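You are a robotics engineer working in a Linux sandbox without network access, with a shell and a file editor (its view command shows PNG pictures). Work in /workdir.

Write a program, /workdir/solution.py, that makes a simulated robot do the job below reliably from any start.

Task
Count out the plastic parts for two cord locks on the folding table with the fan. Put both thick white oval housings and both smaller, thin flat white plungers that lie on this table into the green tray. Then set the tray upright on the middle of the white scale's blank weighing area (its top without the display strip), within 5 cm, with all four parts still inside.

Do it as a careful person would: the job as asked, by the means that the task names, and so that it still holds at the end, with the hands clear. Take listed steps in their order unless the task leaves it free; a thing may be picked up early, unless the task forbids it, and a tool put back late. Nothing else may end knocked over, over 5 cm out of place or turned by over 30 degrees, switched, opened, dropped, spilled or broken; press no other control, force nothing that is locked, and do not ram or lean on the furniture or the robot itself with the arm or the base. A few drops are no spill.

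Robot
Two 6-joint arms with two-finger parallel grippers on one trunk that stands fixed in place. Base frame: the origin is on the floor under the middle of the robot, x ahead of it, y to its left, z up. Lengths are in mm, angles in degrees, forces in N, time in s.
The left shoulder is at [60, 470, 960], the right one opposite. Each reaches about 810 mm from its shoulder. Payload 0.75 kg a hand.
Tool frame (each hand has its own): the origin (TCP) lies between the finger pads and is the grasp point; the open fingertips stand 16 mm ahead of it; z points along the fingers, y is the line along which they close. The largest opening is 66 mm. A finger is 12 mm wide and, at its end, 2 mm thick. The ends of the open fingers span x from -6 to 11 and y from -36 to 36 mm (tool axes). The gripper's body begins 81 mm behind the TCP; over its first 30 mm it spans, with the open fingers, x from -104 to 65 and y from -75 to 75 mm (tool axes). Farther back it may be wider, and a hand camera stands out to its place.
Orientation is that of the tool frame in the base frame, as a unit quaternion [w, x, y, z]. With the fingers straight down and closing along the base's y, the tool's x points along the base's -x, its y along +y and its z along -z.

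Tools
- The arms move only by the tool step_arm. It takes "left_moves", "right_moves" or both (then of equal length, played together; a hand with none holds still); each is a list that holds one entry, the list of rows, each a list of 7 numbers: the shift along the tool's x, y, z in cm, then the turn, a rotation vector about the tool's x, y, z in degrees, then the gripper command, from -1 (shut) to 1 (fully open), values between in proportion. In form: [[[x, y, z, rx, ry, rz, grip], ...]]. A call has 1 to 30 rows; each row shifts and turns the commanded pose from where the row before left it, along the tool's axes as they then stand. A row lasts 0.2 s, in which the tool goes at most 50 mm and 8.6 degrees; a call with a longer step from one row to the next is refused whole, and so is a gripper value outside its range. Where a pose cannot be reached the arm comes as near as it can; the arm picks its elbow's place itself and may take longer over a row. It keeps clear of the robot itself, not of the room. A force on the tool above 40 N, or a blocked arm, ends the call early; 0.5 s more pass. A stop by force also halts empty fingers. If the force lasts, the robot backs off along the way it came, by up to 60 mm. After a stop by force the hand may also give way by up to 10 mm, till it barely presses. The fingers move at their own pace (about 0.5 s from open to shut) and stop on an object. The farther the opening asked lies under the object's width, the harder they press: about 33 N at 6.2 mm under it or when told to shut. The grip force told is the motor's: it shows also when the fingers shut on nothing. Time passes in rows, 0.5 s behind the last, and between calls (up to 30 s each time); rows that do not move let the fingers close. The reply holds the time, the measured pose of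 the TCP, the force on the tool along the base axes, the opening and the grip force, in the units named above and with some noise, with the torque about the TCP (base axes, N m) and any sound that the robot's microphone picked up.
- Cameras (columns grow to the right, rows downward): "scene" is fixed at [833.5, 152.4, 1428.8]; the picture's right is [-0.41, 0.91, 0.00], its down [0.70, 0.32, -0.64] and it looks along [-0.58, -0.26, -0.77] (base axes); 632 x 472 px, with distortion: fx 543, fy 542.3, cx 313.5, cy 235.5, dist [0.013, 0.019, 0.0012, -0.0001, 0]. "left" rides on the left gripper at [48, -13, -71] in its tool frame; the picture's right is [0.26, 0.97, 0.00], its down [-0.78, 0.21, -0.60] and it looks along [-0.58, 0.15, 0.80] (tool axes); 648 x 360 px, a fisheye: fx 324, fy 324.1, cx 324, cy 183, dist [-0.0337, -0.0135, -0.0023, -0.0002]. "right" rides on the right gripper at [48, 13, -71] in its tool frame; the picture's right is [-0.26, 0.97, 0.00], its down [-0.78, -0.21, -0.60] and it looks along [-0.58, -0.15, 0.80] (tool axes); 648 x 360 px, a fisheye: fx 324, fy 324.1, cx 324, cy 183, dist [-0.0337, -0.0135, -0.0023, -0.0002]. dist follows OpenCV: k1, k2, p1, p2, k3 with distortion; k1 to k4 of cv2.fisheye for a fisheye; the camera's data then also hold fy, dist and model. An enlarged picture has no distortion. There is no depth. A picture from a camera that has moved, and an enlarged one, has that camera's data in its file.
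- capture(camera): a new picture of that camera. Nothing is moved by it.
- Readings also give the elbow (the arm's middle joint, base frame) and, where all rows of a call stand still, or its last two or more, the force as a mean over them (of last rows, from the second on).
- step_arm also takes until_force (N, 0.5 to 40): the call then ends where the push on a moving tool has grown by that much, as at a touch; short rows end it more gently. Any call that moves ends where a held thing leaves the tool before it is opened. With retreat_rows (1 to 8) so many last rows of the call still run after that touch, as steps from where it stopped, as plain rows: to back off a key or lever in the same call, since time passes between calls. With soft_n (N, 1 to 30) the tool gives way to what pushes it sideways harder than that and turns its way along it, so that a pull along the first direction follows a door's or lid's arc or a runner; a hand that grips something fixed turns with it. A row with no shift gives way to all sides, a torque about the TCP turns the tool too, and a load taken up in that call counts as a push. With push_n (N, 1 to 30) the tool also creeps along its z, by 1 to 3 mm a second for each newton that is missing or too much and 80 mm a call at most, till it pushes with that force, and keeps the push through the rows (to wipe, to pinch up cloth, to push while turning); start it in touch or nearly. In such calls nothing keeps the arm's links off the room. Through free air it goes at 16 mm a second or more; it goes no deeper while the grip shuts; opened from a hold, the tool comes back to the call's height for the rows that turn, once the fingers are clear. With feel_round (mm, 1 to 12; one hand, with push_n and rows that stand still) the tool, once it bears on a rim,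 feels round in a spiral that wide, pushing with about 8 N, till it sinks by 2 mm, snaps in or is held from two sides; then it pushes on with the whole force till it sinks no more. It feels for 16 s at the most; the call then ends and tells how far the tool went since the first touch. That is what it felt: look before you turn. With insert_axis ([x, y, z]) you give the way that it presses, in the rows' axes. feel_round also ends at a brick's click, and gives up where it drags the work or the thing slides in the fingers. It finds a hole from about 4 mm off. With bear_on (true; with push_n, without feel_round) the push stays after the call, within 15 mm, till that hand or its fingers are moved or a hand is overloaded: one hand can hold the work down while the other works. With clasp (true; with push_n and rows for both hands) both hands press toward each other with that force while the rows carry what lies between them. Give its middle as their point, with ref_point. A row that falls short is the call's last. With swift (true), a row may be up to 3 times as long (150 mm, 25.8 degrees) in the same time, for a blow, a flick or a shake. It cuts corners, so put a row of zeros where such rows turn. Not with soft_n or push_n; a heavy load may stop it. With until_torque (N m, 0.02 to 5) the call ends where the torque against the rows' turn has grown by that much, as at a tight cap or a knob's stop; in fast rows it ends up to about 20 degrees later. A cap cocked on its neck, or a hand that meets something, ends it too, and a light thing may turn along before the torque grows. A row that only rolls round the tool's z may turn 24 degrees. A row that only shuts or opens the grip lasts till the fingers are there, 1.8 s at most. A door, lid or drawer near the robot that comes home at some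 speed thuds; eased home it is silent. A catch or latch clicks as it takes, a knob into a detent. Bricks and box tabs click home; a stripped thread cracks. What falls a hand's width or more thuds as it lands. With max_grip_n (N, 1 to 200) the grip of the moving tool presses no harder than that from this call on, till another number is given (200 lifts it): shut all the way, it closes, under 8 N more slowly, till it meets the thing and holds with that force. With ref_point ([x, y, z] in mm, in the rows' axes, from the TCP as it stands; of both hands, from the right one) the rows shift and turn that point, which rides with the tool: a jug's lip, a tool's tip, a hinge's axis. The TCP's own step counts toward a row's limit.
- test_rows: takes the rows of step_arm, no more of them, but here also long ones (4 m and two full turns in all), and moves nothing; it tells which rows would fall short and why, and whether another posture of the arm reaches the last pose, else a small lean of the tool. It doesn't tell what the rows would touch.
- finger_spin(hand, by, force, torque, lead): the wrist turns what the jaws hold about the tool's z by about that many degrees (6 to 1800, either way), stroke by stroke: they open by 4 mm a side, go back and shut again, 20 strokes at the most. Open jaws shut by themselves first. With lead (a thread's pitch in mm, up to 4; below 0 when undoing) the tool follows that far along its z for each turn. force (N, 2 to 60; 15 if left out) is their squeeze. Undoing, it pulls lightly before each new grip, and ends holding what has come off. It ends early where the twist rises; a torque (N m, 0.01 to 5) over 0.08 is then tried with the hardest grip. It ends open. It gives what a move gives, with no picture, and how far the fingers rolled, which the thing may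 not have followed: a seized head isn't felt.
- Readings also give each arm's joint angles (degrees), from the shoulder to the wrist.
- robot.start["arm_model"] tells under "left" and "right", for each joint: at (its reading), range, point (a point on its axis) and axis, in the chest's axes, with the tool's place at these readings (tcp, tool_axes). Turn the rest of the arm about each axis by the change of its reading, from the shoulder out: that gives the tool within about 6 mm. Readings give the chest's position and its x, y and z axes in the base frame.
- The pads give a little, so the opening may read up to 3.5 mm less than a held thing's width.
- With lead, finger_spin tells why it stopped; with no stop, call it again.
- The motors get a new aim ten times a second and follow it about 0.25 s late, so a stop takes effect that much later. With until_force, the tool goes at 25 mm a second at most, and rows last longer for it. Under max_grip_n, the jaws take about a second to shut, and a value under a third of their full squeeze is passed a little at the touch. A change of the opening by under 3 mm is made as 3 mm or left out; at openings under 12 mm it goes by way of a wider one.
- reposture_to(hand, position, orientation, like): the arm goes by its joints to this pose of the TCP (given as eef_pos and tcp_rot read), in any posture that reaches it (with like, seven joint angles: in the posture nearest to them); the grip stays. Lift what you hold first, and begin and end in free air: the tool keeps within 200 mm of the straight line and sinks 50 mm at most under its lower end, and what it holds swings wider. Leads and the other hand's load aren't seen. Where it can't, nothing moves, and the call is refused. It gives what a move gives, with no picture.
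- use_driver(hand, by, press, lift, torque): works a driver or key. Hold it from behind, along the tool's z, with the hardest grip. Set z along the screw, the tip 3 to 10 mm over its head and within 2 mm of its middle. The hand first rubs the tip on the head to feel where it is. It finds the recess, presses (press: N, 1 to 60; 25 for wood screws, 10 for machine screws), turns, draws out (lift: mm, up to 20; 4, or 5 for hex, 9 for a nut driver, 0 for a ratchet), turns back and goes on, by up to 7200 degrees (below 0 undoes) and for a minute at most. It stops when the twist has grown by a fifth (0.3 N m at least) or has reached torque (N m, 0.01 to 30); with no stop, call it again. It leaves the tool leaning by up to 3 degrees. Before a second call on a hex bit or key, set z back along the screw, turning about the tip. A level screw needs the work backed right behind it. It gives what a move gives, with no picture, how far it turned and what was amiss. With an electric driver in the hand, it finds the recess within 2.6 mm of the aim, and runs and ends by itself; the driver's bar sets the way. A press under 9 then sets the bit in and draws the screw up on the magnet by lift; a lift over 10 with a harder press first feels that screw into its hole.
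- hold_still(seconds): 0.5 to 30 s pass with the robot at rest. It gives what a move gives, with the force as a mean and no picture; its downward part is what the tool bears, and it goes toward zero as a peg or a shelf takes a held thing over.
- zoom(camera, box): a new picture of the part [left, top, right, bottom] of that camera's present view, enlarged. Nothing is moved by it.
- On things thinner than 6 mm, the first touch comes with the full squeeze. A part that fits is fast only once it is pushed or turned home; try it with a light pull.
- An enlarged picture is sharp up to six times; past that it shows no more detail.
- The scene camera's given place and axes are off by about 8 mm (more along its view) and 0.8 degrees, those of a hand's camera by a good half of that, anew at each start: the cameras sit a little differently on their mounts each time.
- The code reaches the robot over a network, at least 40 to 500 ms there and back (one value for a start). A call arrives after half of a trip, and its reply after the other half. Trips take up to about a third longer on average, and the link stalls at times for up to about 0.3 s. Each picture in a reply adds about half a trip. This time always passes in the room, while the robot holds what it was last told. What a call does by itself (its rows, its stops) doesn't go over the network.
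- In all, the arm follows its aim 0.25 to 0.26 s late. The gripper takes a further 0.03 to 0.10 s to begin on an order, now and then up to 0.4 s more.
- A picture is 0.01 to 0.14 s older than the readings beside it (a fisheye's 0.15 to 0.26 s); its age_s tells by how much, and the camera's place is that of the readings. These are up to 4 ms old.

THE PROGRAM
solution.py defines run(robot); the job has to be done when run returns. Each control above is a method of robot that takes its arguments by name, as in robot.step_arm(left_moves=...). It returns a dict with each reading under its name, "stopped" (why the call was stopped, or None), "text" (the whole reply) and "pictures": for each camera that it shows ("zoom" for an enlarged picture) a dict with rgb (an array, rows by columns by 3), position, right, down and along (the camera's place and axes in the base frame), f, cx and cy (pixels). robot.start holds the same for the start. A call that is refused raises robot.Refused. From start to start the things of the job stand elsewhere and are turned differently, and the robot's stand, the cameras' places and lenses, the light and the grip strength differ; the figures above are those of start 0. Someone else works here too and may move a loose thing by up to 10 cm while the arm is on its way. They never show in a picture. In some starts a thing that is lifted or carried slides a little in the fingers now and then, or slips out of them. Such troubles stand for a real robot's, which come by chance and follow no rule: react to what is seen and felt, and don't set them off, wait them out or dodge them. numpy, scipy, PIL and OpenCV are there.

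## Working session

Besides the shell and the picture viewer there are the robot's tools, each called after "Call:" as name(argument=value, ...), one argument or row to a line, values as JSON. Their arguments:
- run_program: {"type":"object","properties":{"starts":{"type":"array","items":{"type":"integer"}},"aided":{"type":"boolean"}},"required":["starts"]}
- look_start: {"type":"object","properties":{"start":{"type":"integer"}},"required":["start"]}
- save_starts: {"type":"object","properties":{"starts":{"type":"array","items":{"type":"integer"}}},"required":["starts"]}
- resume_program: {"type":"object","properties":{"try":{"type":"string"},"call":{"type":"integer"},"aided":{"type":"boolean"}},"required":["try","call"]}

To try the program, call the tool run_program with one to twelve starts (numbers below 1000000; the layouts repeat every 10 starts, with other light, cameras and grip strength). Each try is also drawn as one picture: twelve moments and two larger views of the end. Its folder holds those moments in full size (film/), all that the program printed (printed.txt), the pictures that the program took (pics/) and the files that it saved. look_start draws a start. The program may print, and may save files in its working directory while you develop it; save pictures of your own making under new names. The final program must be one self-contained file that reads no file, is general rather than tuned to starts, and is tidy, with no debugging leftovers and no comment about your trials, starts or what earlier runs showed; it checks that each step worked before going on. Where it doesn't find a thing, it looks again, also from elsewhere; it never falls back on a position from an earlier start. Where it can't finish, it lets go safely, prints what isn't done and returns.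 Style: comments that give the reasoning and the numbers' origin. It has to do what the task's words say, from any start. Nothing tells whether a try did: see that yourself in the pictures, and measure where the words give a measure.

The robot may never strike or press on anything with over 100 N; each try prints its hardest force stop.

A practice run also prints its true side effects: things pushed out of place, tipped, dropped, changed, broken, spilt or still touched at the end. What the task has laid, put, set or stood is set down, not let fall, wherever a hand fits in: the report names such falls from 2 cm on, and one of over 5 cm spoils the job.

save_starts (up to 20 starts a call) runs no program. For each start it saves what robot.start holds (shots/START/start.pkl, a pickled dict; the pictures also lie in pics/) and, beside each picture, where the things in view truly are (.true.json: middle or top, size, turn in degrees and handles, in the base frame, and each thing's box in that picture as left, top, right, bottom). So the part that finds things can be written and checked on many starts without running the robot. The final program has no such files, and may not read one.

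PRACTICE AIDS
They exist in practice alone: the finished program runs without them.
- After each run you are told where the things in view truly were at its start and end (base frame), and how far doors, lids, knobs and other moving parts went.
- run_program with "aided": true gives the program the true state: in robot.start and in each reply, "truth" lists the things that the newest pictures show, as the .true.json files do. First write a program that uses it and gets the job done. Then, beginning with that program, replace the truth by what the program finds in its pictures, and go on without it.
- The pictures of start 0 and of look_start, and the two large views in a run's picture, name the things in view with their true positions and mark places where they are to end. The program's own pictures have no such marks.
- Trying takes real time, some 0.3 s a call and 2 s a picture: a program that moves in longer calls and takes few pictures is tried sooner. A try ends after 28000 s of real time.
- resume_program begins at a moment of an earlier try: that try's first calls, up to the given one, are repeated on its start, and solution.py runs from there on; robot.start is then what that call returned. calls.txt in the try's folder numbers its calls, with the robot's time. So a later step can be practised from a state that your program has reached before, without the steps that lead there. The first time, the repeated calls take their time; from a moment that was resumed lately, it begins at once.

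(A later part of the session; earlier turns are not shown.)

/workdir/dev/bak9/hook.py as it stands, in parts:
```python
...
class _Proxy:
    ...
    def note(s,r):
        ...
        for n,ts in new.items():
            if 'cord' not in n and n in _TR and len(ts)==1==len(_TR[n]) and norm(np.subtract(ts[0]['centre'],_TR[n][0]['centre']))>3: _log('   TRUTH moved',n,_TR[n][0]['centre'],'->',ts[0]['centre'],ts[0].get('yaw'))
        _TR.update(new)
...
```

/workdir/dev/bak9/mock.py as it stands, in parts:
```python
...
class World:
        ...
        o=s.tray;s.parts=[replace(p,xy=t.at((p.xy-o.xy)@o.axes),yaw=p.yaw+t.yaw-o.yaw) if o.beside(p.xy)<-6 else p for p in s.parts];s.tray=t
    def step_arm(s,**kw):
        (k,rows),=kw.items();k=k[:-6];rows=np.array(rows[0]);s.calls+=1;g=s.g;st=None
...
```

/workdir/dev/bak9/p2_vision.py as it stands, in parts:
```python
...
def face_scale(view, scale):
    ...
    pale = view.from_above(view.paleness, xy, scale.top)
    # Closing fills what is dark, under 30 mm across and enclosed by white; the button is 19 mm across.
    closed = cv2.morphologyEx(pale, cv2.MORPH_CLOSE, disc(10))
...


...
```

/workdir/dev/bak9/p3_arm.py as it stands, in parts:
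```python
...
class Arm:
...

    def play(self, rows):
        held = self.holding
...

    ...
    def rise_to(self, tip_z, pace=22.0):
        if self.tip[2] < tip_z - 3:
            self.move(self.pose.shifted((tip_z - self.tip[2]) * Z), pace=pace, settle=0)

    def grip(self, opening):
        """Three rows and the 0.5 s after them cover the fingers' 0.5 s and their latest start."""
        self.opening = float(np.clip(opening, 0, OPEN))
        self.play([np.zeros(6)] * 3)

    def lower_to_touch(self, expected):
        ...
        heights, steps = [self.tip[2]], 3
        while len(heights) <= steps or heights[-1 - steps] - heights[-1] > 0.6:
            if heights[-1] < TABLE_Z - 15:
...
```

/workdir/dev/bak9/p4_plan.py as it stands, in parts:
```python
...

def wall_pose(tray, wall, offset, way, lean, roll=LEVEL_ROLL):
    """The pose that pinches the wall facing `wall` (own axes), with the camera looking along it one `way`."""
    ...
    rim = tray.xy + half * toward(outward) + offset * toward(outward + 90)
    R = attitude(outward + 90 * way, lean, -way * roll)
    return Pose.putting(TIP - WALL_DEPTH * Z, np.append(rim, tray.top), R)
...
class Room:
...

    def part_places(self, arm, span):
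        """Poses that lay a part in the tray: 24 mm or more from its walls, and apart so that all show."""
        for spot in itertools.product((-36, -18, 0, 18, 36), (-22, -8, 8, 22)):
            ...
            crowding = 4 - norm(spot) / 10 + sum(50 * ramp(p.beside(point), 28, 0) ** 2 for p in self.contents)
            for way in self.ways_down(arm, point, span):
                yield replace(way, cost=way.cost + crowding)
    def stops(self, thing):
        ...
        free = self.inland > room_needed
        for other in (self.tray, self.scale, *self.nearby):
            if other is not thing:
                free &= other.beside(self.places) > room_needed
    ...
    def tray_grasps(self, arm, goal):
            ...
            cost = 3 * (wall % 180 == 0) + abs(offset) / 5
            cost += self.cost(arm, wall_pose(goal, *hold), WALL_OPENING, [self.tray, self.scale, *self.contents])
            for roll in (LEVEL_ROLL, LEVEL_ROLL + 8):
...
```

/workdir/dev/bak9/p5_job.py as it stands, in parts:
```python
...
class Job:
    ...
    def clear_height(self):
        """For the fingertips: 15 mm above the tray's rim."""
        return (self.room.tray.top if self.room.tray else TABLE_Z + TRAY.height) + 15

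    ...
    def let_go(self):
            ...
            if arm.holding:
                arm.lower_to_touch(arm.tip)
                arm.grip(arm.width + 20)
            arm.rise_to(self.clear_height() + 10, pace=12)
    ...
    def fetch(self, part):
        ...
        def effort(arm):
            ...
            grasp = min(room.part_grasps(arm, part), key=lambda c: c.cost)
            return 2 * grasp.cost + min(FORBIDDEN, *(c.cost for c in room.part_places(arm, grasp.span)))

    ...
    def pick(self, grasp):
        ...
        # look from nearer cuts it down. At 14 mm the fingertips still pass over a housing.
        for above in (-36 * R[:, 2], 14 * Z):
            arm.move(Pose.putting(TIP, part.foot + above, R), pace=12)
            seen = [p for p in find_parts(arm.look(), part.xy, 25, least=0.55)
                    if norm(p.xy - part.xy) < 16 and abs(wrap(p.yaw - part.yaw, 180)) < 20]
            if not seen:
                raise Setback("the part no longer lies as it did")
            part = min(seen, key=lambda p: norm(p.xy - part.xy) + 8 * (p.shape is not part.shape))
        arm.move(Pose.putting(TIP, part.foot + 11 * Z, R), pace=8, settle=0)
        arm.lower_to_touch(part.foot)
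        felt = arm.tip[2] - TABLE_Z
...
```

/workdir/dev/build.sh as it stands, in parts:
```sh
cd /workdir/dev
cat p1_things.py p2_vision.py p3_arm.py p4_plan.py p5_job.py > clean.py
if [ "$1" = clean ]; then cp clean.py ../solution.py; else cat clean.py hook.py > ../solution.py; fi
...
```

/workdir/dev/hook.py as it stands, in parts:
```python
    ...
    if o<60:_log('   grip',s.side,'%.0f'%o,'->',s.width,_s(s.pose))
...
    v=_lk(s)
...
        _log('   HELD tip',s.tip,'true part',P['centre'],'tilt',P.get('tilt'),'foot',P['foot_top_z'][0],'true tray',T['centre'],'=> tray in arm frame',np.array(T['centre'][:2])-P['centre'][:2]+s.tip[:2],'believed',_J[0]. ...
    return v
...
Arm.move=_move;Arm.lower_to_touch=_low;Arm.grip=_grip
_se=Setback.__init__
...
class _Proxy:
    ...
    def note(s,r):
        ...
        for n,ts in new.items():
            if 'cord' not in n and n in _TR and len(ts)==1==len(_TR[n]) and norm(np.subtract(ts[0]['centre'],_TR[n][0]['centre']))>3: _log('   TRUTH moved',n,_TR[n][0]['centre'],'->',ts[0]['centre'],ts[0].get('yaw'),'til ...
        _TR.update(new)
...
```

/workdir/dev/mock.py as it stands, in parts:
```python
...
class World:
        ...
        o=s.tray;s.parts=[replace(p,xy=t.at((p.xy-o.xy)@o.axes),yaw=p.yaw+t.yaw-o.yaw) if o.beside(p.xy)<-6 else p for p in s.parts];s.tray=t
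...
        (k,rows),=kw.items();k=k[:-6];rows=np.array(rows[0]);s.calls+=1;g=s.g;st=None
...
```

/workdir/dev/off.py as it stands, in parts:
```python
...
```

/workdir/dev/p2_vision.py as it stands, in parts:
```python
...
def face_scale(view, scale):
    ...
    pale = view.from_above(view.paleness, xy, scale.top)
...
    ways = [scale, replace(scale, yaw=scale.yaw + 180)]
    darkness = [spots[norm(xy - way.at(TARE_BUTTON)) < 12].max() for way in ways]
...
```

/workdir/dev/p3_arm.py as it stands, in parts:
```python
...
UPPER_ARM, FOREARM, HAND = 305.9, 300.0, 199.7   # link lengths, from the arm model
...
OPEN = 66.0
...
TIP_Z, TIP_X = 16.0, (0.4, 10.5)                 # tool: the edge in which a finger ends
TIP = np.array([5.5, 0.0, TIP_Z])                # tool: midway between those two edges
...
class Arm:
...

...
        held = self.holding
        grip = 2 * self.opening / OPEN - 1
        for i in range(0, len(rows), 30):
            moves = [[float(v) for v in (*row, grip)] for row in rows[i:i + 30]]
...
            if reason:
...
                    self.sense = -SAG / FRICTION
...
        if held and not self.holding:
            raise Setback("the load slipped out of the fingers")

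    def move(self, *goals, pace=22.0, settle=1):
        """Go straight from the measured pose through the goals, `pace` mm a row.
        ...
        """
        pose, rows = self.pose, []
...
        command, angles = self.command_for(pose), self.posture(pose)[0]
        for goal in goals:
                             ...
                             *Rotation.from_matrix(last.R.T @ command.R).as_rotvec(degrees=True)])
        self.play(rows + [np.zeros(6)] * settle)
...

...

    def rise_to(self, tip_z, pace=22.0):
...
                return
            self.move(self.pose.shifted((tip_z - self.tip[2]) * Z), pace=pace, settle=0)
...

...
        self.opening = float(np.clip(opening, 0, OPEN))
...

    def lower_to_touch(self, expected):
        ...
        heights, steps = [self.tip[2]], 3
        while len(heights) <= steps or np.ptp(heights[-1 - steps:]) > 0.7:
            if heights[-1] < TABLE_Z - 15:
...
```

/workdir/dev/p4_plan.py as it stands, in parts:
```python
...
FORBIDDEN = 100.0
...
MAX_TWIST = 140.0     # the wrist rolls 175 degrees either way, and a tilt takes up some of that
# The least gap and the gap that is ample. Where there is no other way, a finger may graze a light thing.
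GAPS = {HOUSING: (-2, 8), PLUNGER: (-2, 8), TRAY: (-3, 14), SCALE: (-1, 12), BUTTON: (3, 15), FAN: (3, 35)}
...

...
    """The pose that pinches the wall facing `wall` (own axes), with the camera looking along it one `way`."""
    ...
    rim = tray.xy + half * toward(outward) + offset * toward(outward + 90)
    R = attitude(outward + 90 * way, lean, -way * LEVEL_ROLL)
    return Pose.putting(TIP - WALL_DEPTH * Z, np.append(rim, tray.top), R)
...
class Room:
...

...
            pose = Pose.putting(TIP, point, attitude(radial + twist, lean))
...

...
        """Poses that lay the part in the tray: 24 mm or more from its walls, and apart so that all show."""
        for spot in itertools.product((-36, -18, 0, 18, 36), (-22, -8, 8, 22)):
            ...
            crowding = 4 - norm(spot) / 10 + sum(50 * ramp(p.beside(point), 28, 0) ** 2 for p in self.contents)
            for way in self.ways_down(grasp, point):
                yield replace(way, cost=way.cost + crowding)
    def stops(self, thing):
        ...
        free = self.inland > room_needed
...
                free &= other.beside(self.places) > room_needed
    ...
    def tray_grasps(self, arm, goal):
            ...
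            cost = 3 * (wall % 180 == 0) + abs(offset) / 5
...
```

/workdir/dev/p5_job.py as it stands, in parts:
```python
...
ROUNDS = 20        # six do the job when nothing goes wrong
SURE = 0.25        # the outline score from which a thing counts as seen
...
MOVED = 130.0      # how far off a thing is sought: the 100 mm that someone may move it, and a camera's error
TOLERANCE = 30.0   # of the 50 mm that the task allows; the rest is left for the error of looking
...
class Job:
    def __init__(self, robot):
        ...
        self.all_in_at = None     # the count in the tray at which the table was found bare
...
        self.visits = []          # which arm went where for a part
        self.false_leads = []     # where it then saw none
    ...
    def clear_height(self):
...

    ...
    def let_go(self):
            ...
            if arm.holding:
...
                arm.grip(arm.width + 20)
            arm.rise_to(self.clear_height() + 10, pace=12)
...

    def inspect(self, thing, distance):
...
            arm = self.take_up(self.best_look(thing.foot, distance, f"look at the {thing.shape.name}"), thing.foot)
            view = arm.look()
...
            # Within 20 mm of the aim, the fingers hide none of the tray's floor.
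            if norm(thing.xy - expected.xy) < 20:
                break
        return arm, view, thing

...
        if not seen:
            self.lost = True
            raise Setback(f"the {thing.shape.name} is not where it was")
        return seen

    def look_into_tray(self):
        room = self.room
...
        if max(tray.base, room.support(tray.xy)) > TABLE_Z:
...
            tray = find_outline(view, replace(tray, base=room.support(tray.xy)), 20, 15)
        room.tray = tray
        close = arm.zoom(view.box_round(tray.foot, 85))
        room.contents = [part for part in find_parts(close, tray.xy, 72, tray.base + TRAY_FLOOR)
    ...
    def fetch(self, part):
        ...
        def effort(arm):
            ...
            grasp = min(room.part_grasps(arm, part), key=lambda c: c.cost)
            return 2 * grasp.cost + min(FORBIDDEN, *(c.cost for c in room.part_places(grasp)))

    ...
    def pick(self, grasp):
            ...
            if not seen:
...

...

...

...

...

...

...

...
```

View /tmp/m.png

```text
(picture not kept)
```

```bash
cd /workdir/dev; mkdir -p bak9; cp p*.py hook.py mock.py bak9/; cat > ed.py <<'E'
def sub(f,*pairs):
    s=open(f).read()
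    for a,b in pairs:
        assert s.count(a)==1,(f,s.count(a),a)
        s=s.replace(a,b)
    open(f,'w').write(s)
def block(f,start,end,new):
    s=open(f).read();assert s.count(start)==1,(start,s.count(start))
    i=s.index(start);j=s.index(end,i) if end else len(s)
    open(f,'w').write(s[:i]+new+s[j:])
E
cat > e1.py <<'E'
from ed import *
block('p2_vision.py','    # Closing fills what is dark','    ways = [scale,','''    # The button is 19 mm across and has white all round it, which a fingertip in front of the scale has not.
    around = cv2.erode(pale, disc(12) - np.pad(disc(10), 2))
    spots = (around - correlate(pale, disc(5) / disc(5).sum())) / (pale.max() + 1)
''')
block('p3_arm.py','    def play(self, rows):','    def move(self','''    def play(self, rows, **options):
        held = self.holding
        grip = 2 * self.opening / OPEN - 1
        for i in range(0, len(rows), 30):
            moves = [[float(v) for v in (*row, grip)] for row in rows[i:i + 30]]
            self.reading = self.robot.step_arm(**{self.side + "_moves": [moves]}, **options)
            reason = self.reading["stopped"]
            if reason:
                if "now the measured one" in reason:
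                    self.sense = -SAG / FRICTION
                # Fingers that lost their load take up to a second to shut and show it.
                self.reading = self.robot.hold_still(seconds=1.5)
                raise Setback(reason)
        if held and not self.holding:
            raise Setback("the load slipped out of the fingers")

''')
sub('p3_arm.py',
('''        pose, rows = self.pose, []
''','''        pose, rows = self.pose, []
        if self.stretch(goals[-1]) > max(MAX_STRETCH, self.stretch(pose)) + 10:
            raise Setback(f"the {self.side} arm would have to stretch too far")
'''),
('''        self.play(rows + [np.zeros(6)] * settle)
''','''        self.play(rows + [np.zeros(6)] * settle)
        # Friction and sag alone leave the hand up to about 15 mm off.
        if norm(self.pose.p - pose.p) > 25:
            raise Setback(f"the {self.side} hand did not get where it was sent")

    def steer(self, goal):
        """Go in legs of 35 mm, so that a load which has little room under it keeps its height."""
        for pose in self.between(self.pose, goal, int(norm(goal.p - self.pose.p) / 35) + 1):
            self.move(pose, pace=12, settle=0)
'''),
('''        if self.tip[2] < tip_z - 3:
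            self.move(self.pose.shifted((tip_z - self.tip[2]) * Z), pace=pace, settle=0)
''','''        """Straight up until the fingertips read this height, which has to be so before going sideways."""
        for _ in range(5):
            if self.tip[2] > tip_z - 3:
                return
            self.move(self.pose.shifted((tip_z - self.tip[2]) * Z), pace=pace, settle=0)
        raise Setback(f"the {self.side} hand does not rise")
'''),
('''    def grip(self, opening):
        """Three rows and the 0.5 s after them cover the fingers' 0.5 s and their latest start."""
        self.opening = float(np.clip(opening, 0, OPEN))
        self.play([np.zeros(6)] * 3)
''','''    def grip(self, opening, force=FULL_GRIP):
        """Four rows and the 0.5 s after them cover the fingers' slowest way and their latest start."""
        self.opening = float(np.clip(opening, 0, OPEN))
        self.play([np.zeros(6)] * 4, max_grip_n=force)
'''),
("heights[-1 - steps] - heights[-1] > 0.6:","np.ptp(heights[-1 - steps:]) > 0.7:"),
('''OPEN = 66.0
''','''MAX_STRETCH = 570.0   # shoulder to wrist; from 585 of the 606 mm on, friction reads as the 40 N that stop a call
OPEN = 66.0
FULL_GRIP, GENTLE_GRIP = 200.0, 10.0             # N; a hard squeeze could shoot a rounded part away
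'''))
sub('p4_plan.py',
('''SHOULDER_Y = 470.0
MAX_STRETCH = 582.0   # shoulder to wrist; nearer the full 606 mm the joints' friction reads as a large force
''','''SHOULDER_Y = 470.0    # either shoulder's distance from the robot's middle
'''),
('def wall_pose(tray, wall, offset, way, lean, roll=LEVEL_ROLL):','def wall_pose(tray, wall, offset, way, lean):'),
('lean, -way * roll)','lean, -way * LEVEL_ROLL)'),
('''        for other in (self.tray, self.scale, *self.nearby):
            if other is not thing:''','''        for other in (self.tray, self.scale, self.fan, *self.nearby):
            if other and other is not thing:'''),
('''    def part_places(self, arm, span):
        """Poses that lay a part in''','''    def part_places(self, grasp):
        """Poses that lay the part in'''),
('self.ways_down(arm, point, span):','self.ways_down(grasp, point):'))
block('p4_plan.py','    def ways_down(','    def part_places','''    def ways_down(self, grasp, point):
        """Poses that bring the held part to the point. It lies flat if the hand leans as it did in the grasp."""
        arm = grasp.arm
        radial, level = bearing(point - arm.shoulder), -np.degrees(np.arcsin(grasp.pose.R[2, 0]))
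        for twist, lean in itertools.product((0, -30, 30), (-10, 0, 10, 17, 24, 31)):
            pose = Pose.putting(TIP, point, attitude(radial + twist, lean))
            cost = self.cost(arm, pose, grasp.span + FINGER_PLAY, self.contents)
            yield Choice(cost + ((lean - level) / 14) ** 2, arm, pose)

''')
block('p4_plan.py','            cost += self.cost(arm, wall_pose(goal, *hold)',None,'''            start, end = wall_pose(self.tray, *hold), wall_pose(goal, *hold)
            cost += (self.cost(arm, start, WALL_OPENING, [self.tray, *self.contents])
                     + self.cost(arm, end, WALL_OPENING, [self.tray, self.scale, *self.contents]))
            # The two arms' cameras may disagree by 25 mm, so that much reach is kept in hand.
            cost += margin_cost(MAX_STRETCH - max(arm.stretch(start), arm.stretch(end)), 15, 40)
            yield Choice(cost + self.doubt(start), arm, start, goal, hold=hold)


''')
sub('p5_job.py',
('''                arm.lower_to_touch(arm.tip)
''','''                arm.lower_to_touch(np.append(arm.tip[:2], TABLE_Z))
'''),
('room.part_places(arm, grasp.span)))','room.part_places(grasp)))'),
('''        self.visits = [] ''','''        self.handovers = 0        # how often the tray was set down on the way
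        self.visits = [] '''),
('''        felt = arm.tip[2] - TABLE_Z
        arm.grip(0)''','''        felt = arm.tip[2] - TABLE_Z
        arm.grip(0, GENTLE_GRIP)'''),
('''        """For the fingertips: 15 mm above the tray's rim."""
        return (self.room.tray.top if self.room.tray else TABLE_Z + TRAY.height) + 15''',
'''        """For the fingertips: 13 mm above the tray's rim, so a part that slips falls less than 5 cm."""
        return (self.room.tray.top if self.room.tray else TABLE_Z + TRAY.height) + 13'''),
('''        for above in (-36 * R[:, 2], 14 * Z):
            arm.move(Pose.putting(TIP, part.foot + above, R), pace=12)
            seen = [p for p in find_parts(arm.look(), part.xy, 25, least=0.55)
                    if norm(p.xy - part.xy) < 16 and abs(wrap(p.yaw - part.yaw, 180)) < 20]
''','''        for doubt, next_stop in ((26, -34 * R[:, 2]), (14, 14 * Z), (10, 11 * Z)):
            seen = [p for p in find_parts(arm.look(), part.xy, doubt + 8, least=0.55)
                    if norm(p.xy - part.xy) < doubt and abs(wrap(p.yaw - part.yaw, 180)) < 20]
'''),
('''        arm.move(Pose.putting(TIP, part.foot + 11 * Z, R), pace=8, settle=0)
''','''            arm.move(Pose.putting(TIP, part.foot + next_stop, R), pace=12)
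'''))
block('p5_job.py','    def inspect(self','        room.tray = tray\n','''    def inspect(self, thing, distance):
        """Look down on the tray or the scale; a second time if it turns out to stand elsewhere."""
        for _ in range(2):
            arm = self.take_up(self.best_look(thing.foot, distance, f"look at the {thing.shape.name}"), thing.foot)
            view = arm.look()
            expected, thing = thing, self.find_again(view, thing)
            # Within 20 mm of the aim, the fingers hide none of the tray's floor.
            if norm(thing.xy - expected.xy) < 20:
                break
        return arm, view, thing

    def find_again(self, view, thing):
        seen = likeliest(find_outline(view, thing, MOVED))
        if not seen:
            self.lost = True
            raise Setback(f"the {thing.shape.name} is not where it was")
        return seen

    def look_into_tray(self):
        room = self.room
        # From 260 mm the picture holds the whole tray, from 340 mm the scale under it too.
        arm, view, tray = self.inspect(room.tray, 340 if room.tray.base > TABLE_Z else 260)
        if max(tray.base, room.support(tray.xy)) > TABLE_Z:
            room.scale = self.find_again(view, room.scale)
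            tray = find_outline(view, replace(tray, base=room.support(tray.xy)), 20, 15)
''')
block('p5_job.py','    def lay_in_tray(self','    # ---- the whole','''    def lay_in_tray(self, grasp, watch):
        """Or, if this arm cannot reach into the tray, on the table for the other arm."""
        room, arm = self.room, grasp.arm
        room.nearby.remove(grasp.thing)
        for _ in range(4):
            inside = cheapest(room.part_places(grasp))
            place = (inside or cheapest((replace(way, cost=way.cost + rank)
                                         for rank, stop in enumerate(room.stops(grasp.thing))
                                         for way in room.ways_down(grasp, stop.foot)), "pass the part on")).pose
            above = (self.clear_height() - place.of(TIP)[2]) * Z
            self.travel(arm, place.shifted(above), pace=16)
            moved = watch.follow(room.tray)
            if not moved:
                break
            room.move_tray(moved)
        # As much of the rim as shows beside the shut fingers mends the error of the looks from farther off.
        seen = find_outline(arm.look(), room.tray, 20, 0)
        if inside and seen.score > GLIMPSED:
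            place = place.shifted(np.append(seen.xy - room.tray.xy, 0))
            arm.move(place.shifted(above), pace=10, settle=0)
        arm.move(place.shifted(12 * Z), pace=10, settle=0)
        arm.lower_to_touch(place.of(TIP))
        arm.grip(arm.width + 10)
        self.delivered += bool(inside)

    # ---- the tray

    def choose_tray_move(self):
        """Onto the scale if one arm can well do that; else to a place on the table from which the other can."""
        room = self.room

        def best_move(goal):
            return cheapest(c for arm in self.arms for c in room.tray_grasps(arm, goal))

        direct = best_move(replace(room.tray, xy=room.scale.at(BLANK_MIDDLE), base=room.scale.top))
        # A second grasp is worth it to avoid about two margins that are only just kept.
        if not direct or direct.cost > 20 * (1 + self.handovers):
            relay = next(filter(None, map(best_move, room.stops(room.tray))), None)
            if relay and not (direct and direct.cost < relay.cost + 10):
                self.handovers += 1
                return relay
        if not direct:
            raise Setback("there is no safe way to carry the tray")
        return direct

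    def grasp_tray(self, arm, hold):
        """Two looks in the grasp's own attitude: at the whole tray, then at the wall from 15 mm above it."""
        room = self.room

        def before_wall(back):
            pose = wall_pose(room.tray, *hold)
            return pose.shifted(-back * pose.R[:, 2])

        def look_from(pose, doubt, turning):
            self.travel(arm, pose)
            seen = find_outline(arm.look(), room.tray, doubt, turning)
            if seen.score < GLIMPSED:
                raise Setback("the tray no longer stands as it did")
            room.move_tray(seen)

        rim = before_wall(WALL_DEPTH)
        look_from(Pose.putting(arm.sight(210), rim.of(TIP), rim.R), 36, 15)
        look_from(before_wall(WALL_DEPTH + 15), 18, 0)
        arm.opening = WALL_OPENING
        arm.move(before_wall(WALL_DEPTH + 10), pace=10, settle=2)
        for back in (10, 0):
            arm.move(before_wall(back), pace=10, settle=0)
        arm.grip(0)
        if not arm.holding or arm.width > 6:
            raise Setback(f"the fingers closed to {arm.width:.0f} mm on the tray's 2 mm wall")

    def carry_tray(self):
        room = self.room
        _, view, room.scale = self.inspect(room.scale, 340)
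        tray_beside_scale = find_outline(view, room.tray, 36, 15)
        choice = self.choose_tray_move()
        arm, goal, hold = choice.arm, choice.thing, choice.hold
        watch = self.watch(room.scale, arm)
        room.tried.append(choice.pose)
        self.grasp_tray(arm, hold)
        if tray_beside_scale.score > 2 * SURE:
            # The grasp has shown how far off that view put the tray, and so the scale too.
            room.scale = replace(room.scale, xy=room.scale.xy + room.tray.xy - tray_beside_scale.xy)
        off_aim = arm.pose.p - wall_pose(room.tray, *hold).p

        def holding(tray):
            return wall_pose(tray, *hold).shifted(off_aim)

        # 23 mm above the scale leave room for droop and sag, and are still under 5 cm above the table.
        lifted = replace(room.tray, base=room.scale.top + 23)
        arm.rise_to(holding(lifted).of(TIP)[2], pace=8)
        room.scale = watch.follow(room.scale) or room.scale
        for _ in range(4):
            xy = room.scale.at(BLANK_MIDDLE) if goal.base > TABLE_Z else goal.xy
            arm.steer(holding(replace(lifted, xy=xy)))
            moved = watch.follow(room.scale)
            if not moved:
                break
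            room.scale = moved
        room.move_tray(replace(lifted, xy=xy, base=goal.base))
        arm.move(holding(room.tray).shifted(10 * Z), pace=6, settle=0)
        arm.lower_to_touch(holding(room.tray).of(TIP))
        # In two steps, so that the tray settles while the fingers still steady it.
        for opening in (14, 28):
            arm.grip(opening)
        arm.move(arm.pose.shifted(-(WALL_DEPTH + 25) * arm.pose.R[:, 2]), pace=10, settle=0)

''')
sub('p5_job.py',('''SURE = 0.25        # the outline score from which a thing counts as seen
''','''SURE = 0.25        # the outline score from which a thing counts as seen
GLIMPSED = 0.15    # the same from close by, where only a side or two are in the picture
'''))
sub('hook.py',
("ts[0]['centre'],ts[0].get('yaw'))","ts[0]['centre'],ts[0].get('yaw'),'tilt',ts[0].get('tilt'),'foot',ts[0].get('foot_top_z',[0])[0])"),
("Arm.move=_move;","""_lk=Arm.look
def _look(s):
    v=_lk(s)
    if s.holding and _TR:
        P=max((t for n,ts in _TR.items() if 'cord' in n for t in ts),key=lambda t:t['centre'][2]);T=_TR['green parts tray'][0]
        _log('   HELD tip',s.tip,'true part',P['centre'],'tilt',P.get('tilt'),'foot',P['foot_top_z'][0],'true tray',T['centre'],'=> tray in arm frame',np.array(T['centre'][:2])-P['centre'][:2]+s.tip[:2],'believed',_J[0].room.tray.xy)
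    return v
Arm.look=_look
_J=[None];_ji=Job.__init__
def _jinit(s,*a): _ji(s,*a);_J[0]=s
Job.__init__=_jinit
Arm.move=_move;"""))
sub('mock.py',("    def step_arm(s,**kw):","    def hold_still(s,seconds): return s.read(None)\n    def step_arm(s,max_grip_n=None,**kw):"))
E
python3 e1.py && sh build.sh && python3 -c "
exec(open('clean.py').read())
print(-np.degrees(np.arcsin(attitude(40,20)[2,0])))" && time python3 mock.py 0 10 0 v hook
```

```text
19.999999999999996
(0, 0) ok=True scale [470. 190.] tray [441. -23.] [] {} out[] {} 7s
(1, 0) ok=True scale [470. 140.] tray [401. -37.] [] {} out[] {} 7s
(2, 0) ok=True scale [470. 140.] tray [ 463. -114.] [] {} out[] {} 8s
(3, 0) ok=True scale [470. 190.] tray [442.   2.] [] {} out[] {} 6s
(4, 0) ok=True scale [420. 140.] tray [407. -51.] [] {} out[] {} 7s
(5, 0) ok=True scale [470. 190.] tray [464. -31.] [] {} out[] {} 6s
(6, 0) ok=True scale [520. 190.] tray [500. -29.] [] {} out[] {} 6s
(7, 0) ok=True scale [420. 190.] tray [376. -74.] [] {} out[] {} 7s
(8, 0) ok=True scale [520. 240.] tray [478.  -2.] [] {} out[] {} 6s
(9, 0) ok=True scale [470. 290.] tray [432.  34.] [] {} out[] {} 7s
10 of 10 {'fan': 31, 'beaker': 36, 'bottle': 99, 'bench': 19, 'hand': 80}
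real	0m34.237s
user	1m5.322s
sys	0m0.133s
```

```bash
cd /workdir/dev; cat > t5.py <<'E'
from off import *
from multiprocessing import Pool
cv2.setNumThreads(1)
fs=[(f,int(f.split('/')[3])) for f in glob.glob('/workdir/shots/*/pics/*.png')]
for r in glob.glob('/workdir/runs/00[7-9]*'):
    s=int(r.split('start')[-1]);fs+=[(f,s) for f in pics(os.path.basename(r)) if 'zoom' not in f][:45:1]
fs.append(('/workdir/runs/009_start2/pics/337_left.png',2))
def one(a):
    f,s=a;v=load(f);c=[t for t in truth(s%10) if t['name']=='kitchen scale'][0]['centre'][:2]
    t=find_outline(v,Thing(SCALE,np.array(c)),50,15)
    if t.score<SURE: return f,'unseen',t.score
    o=face_scale(v,t)
    return f,('none' if not o else 'ok' if abs(wrap(o.yaw))<40 else 'WRONG'),t.score
with Pool(2) as P: R=P.map(one,fs)
print(Counter((os.path.basename(f).split('_')[1],r) for f,r,s in R));print([x for x in R if x[1]=='WRONG']);print([x for x in R if x[1]=='none' and x[2]>.7])
E
time python3 t5.py; time python3 mock.py 10 70 1
```

```text
Counter({('right.png', 'unseen'): 118, ('scene.png', 'ok'): 106, ('left.png', 'ok'): 104, ('right.png', 'none'): 41, ('left.png', 'none'): 31, ('right.png', 'ok'): 24, ('scene.png', 'unseen'): 18, ('left.png', 'unseen'): 7, ('scene.png', 'none'): 5})
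[]
[('/workdir/shots/11/pics/000_left.png', 'none', 0.8221656127981285), ('/workdir/shots/0/pics/000_left.png', 'none', 0.748815059987364), ('/workdir/shots/4/pics/000_left.png', 'none', 0.77529737710119), ('/workdir/runs/007_start0/pics/001_left.png', 'none', 0.7495940926945783), ('/workdir/runs/009_start6/pics/204_left.png', 'none', 0.7456485544545872), ('/workdir/runs/008_start4/pics/001_left.png', 'none', 0.7743329739487241), ('/workdir/runs/009_start2/pics/337_left.png', 'none', 0.7855161228741978)]
(52, 1) ok=False scale [520. 190.] tray [492. -30.] ['moved scale [610. 172.]', 'sliptray'] {'slipped': 1, 'the load slipped out of the fingers': 15} out[] {} 22s
59 of 60 {'fan': 9, 'beaker': 13, 'bottle': 28, 'bench': 8, 'hand': 53}
real	1m17.358s
user	2m30.524s
sys	0m1.793s

real	4m32.387s
user	9m1.397s
sys	0m0.335s
```

```bash
cd /workdir/dev; sed -i 's/raise Setback("the load slipped out of the fingers")/raise Setback("the fingers are shut on nothing")/' p3_arm.py; sh build.sh
```

```text
(no output)
```

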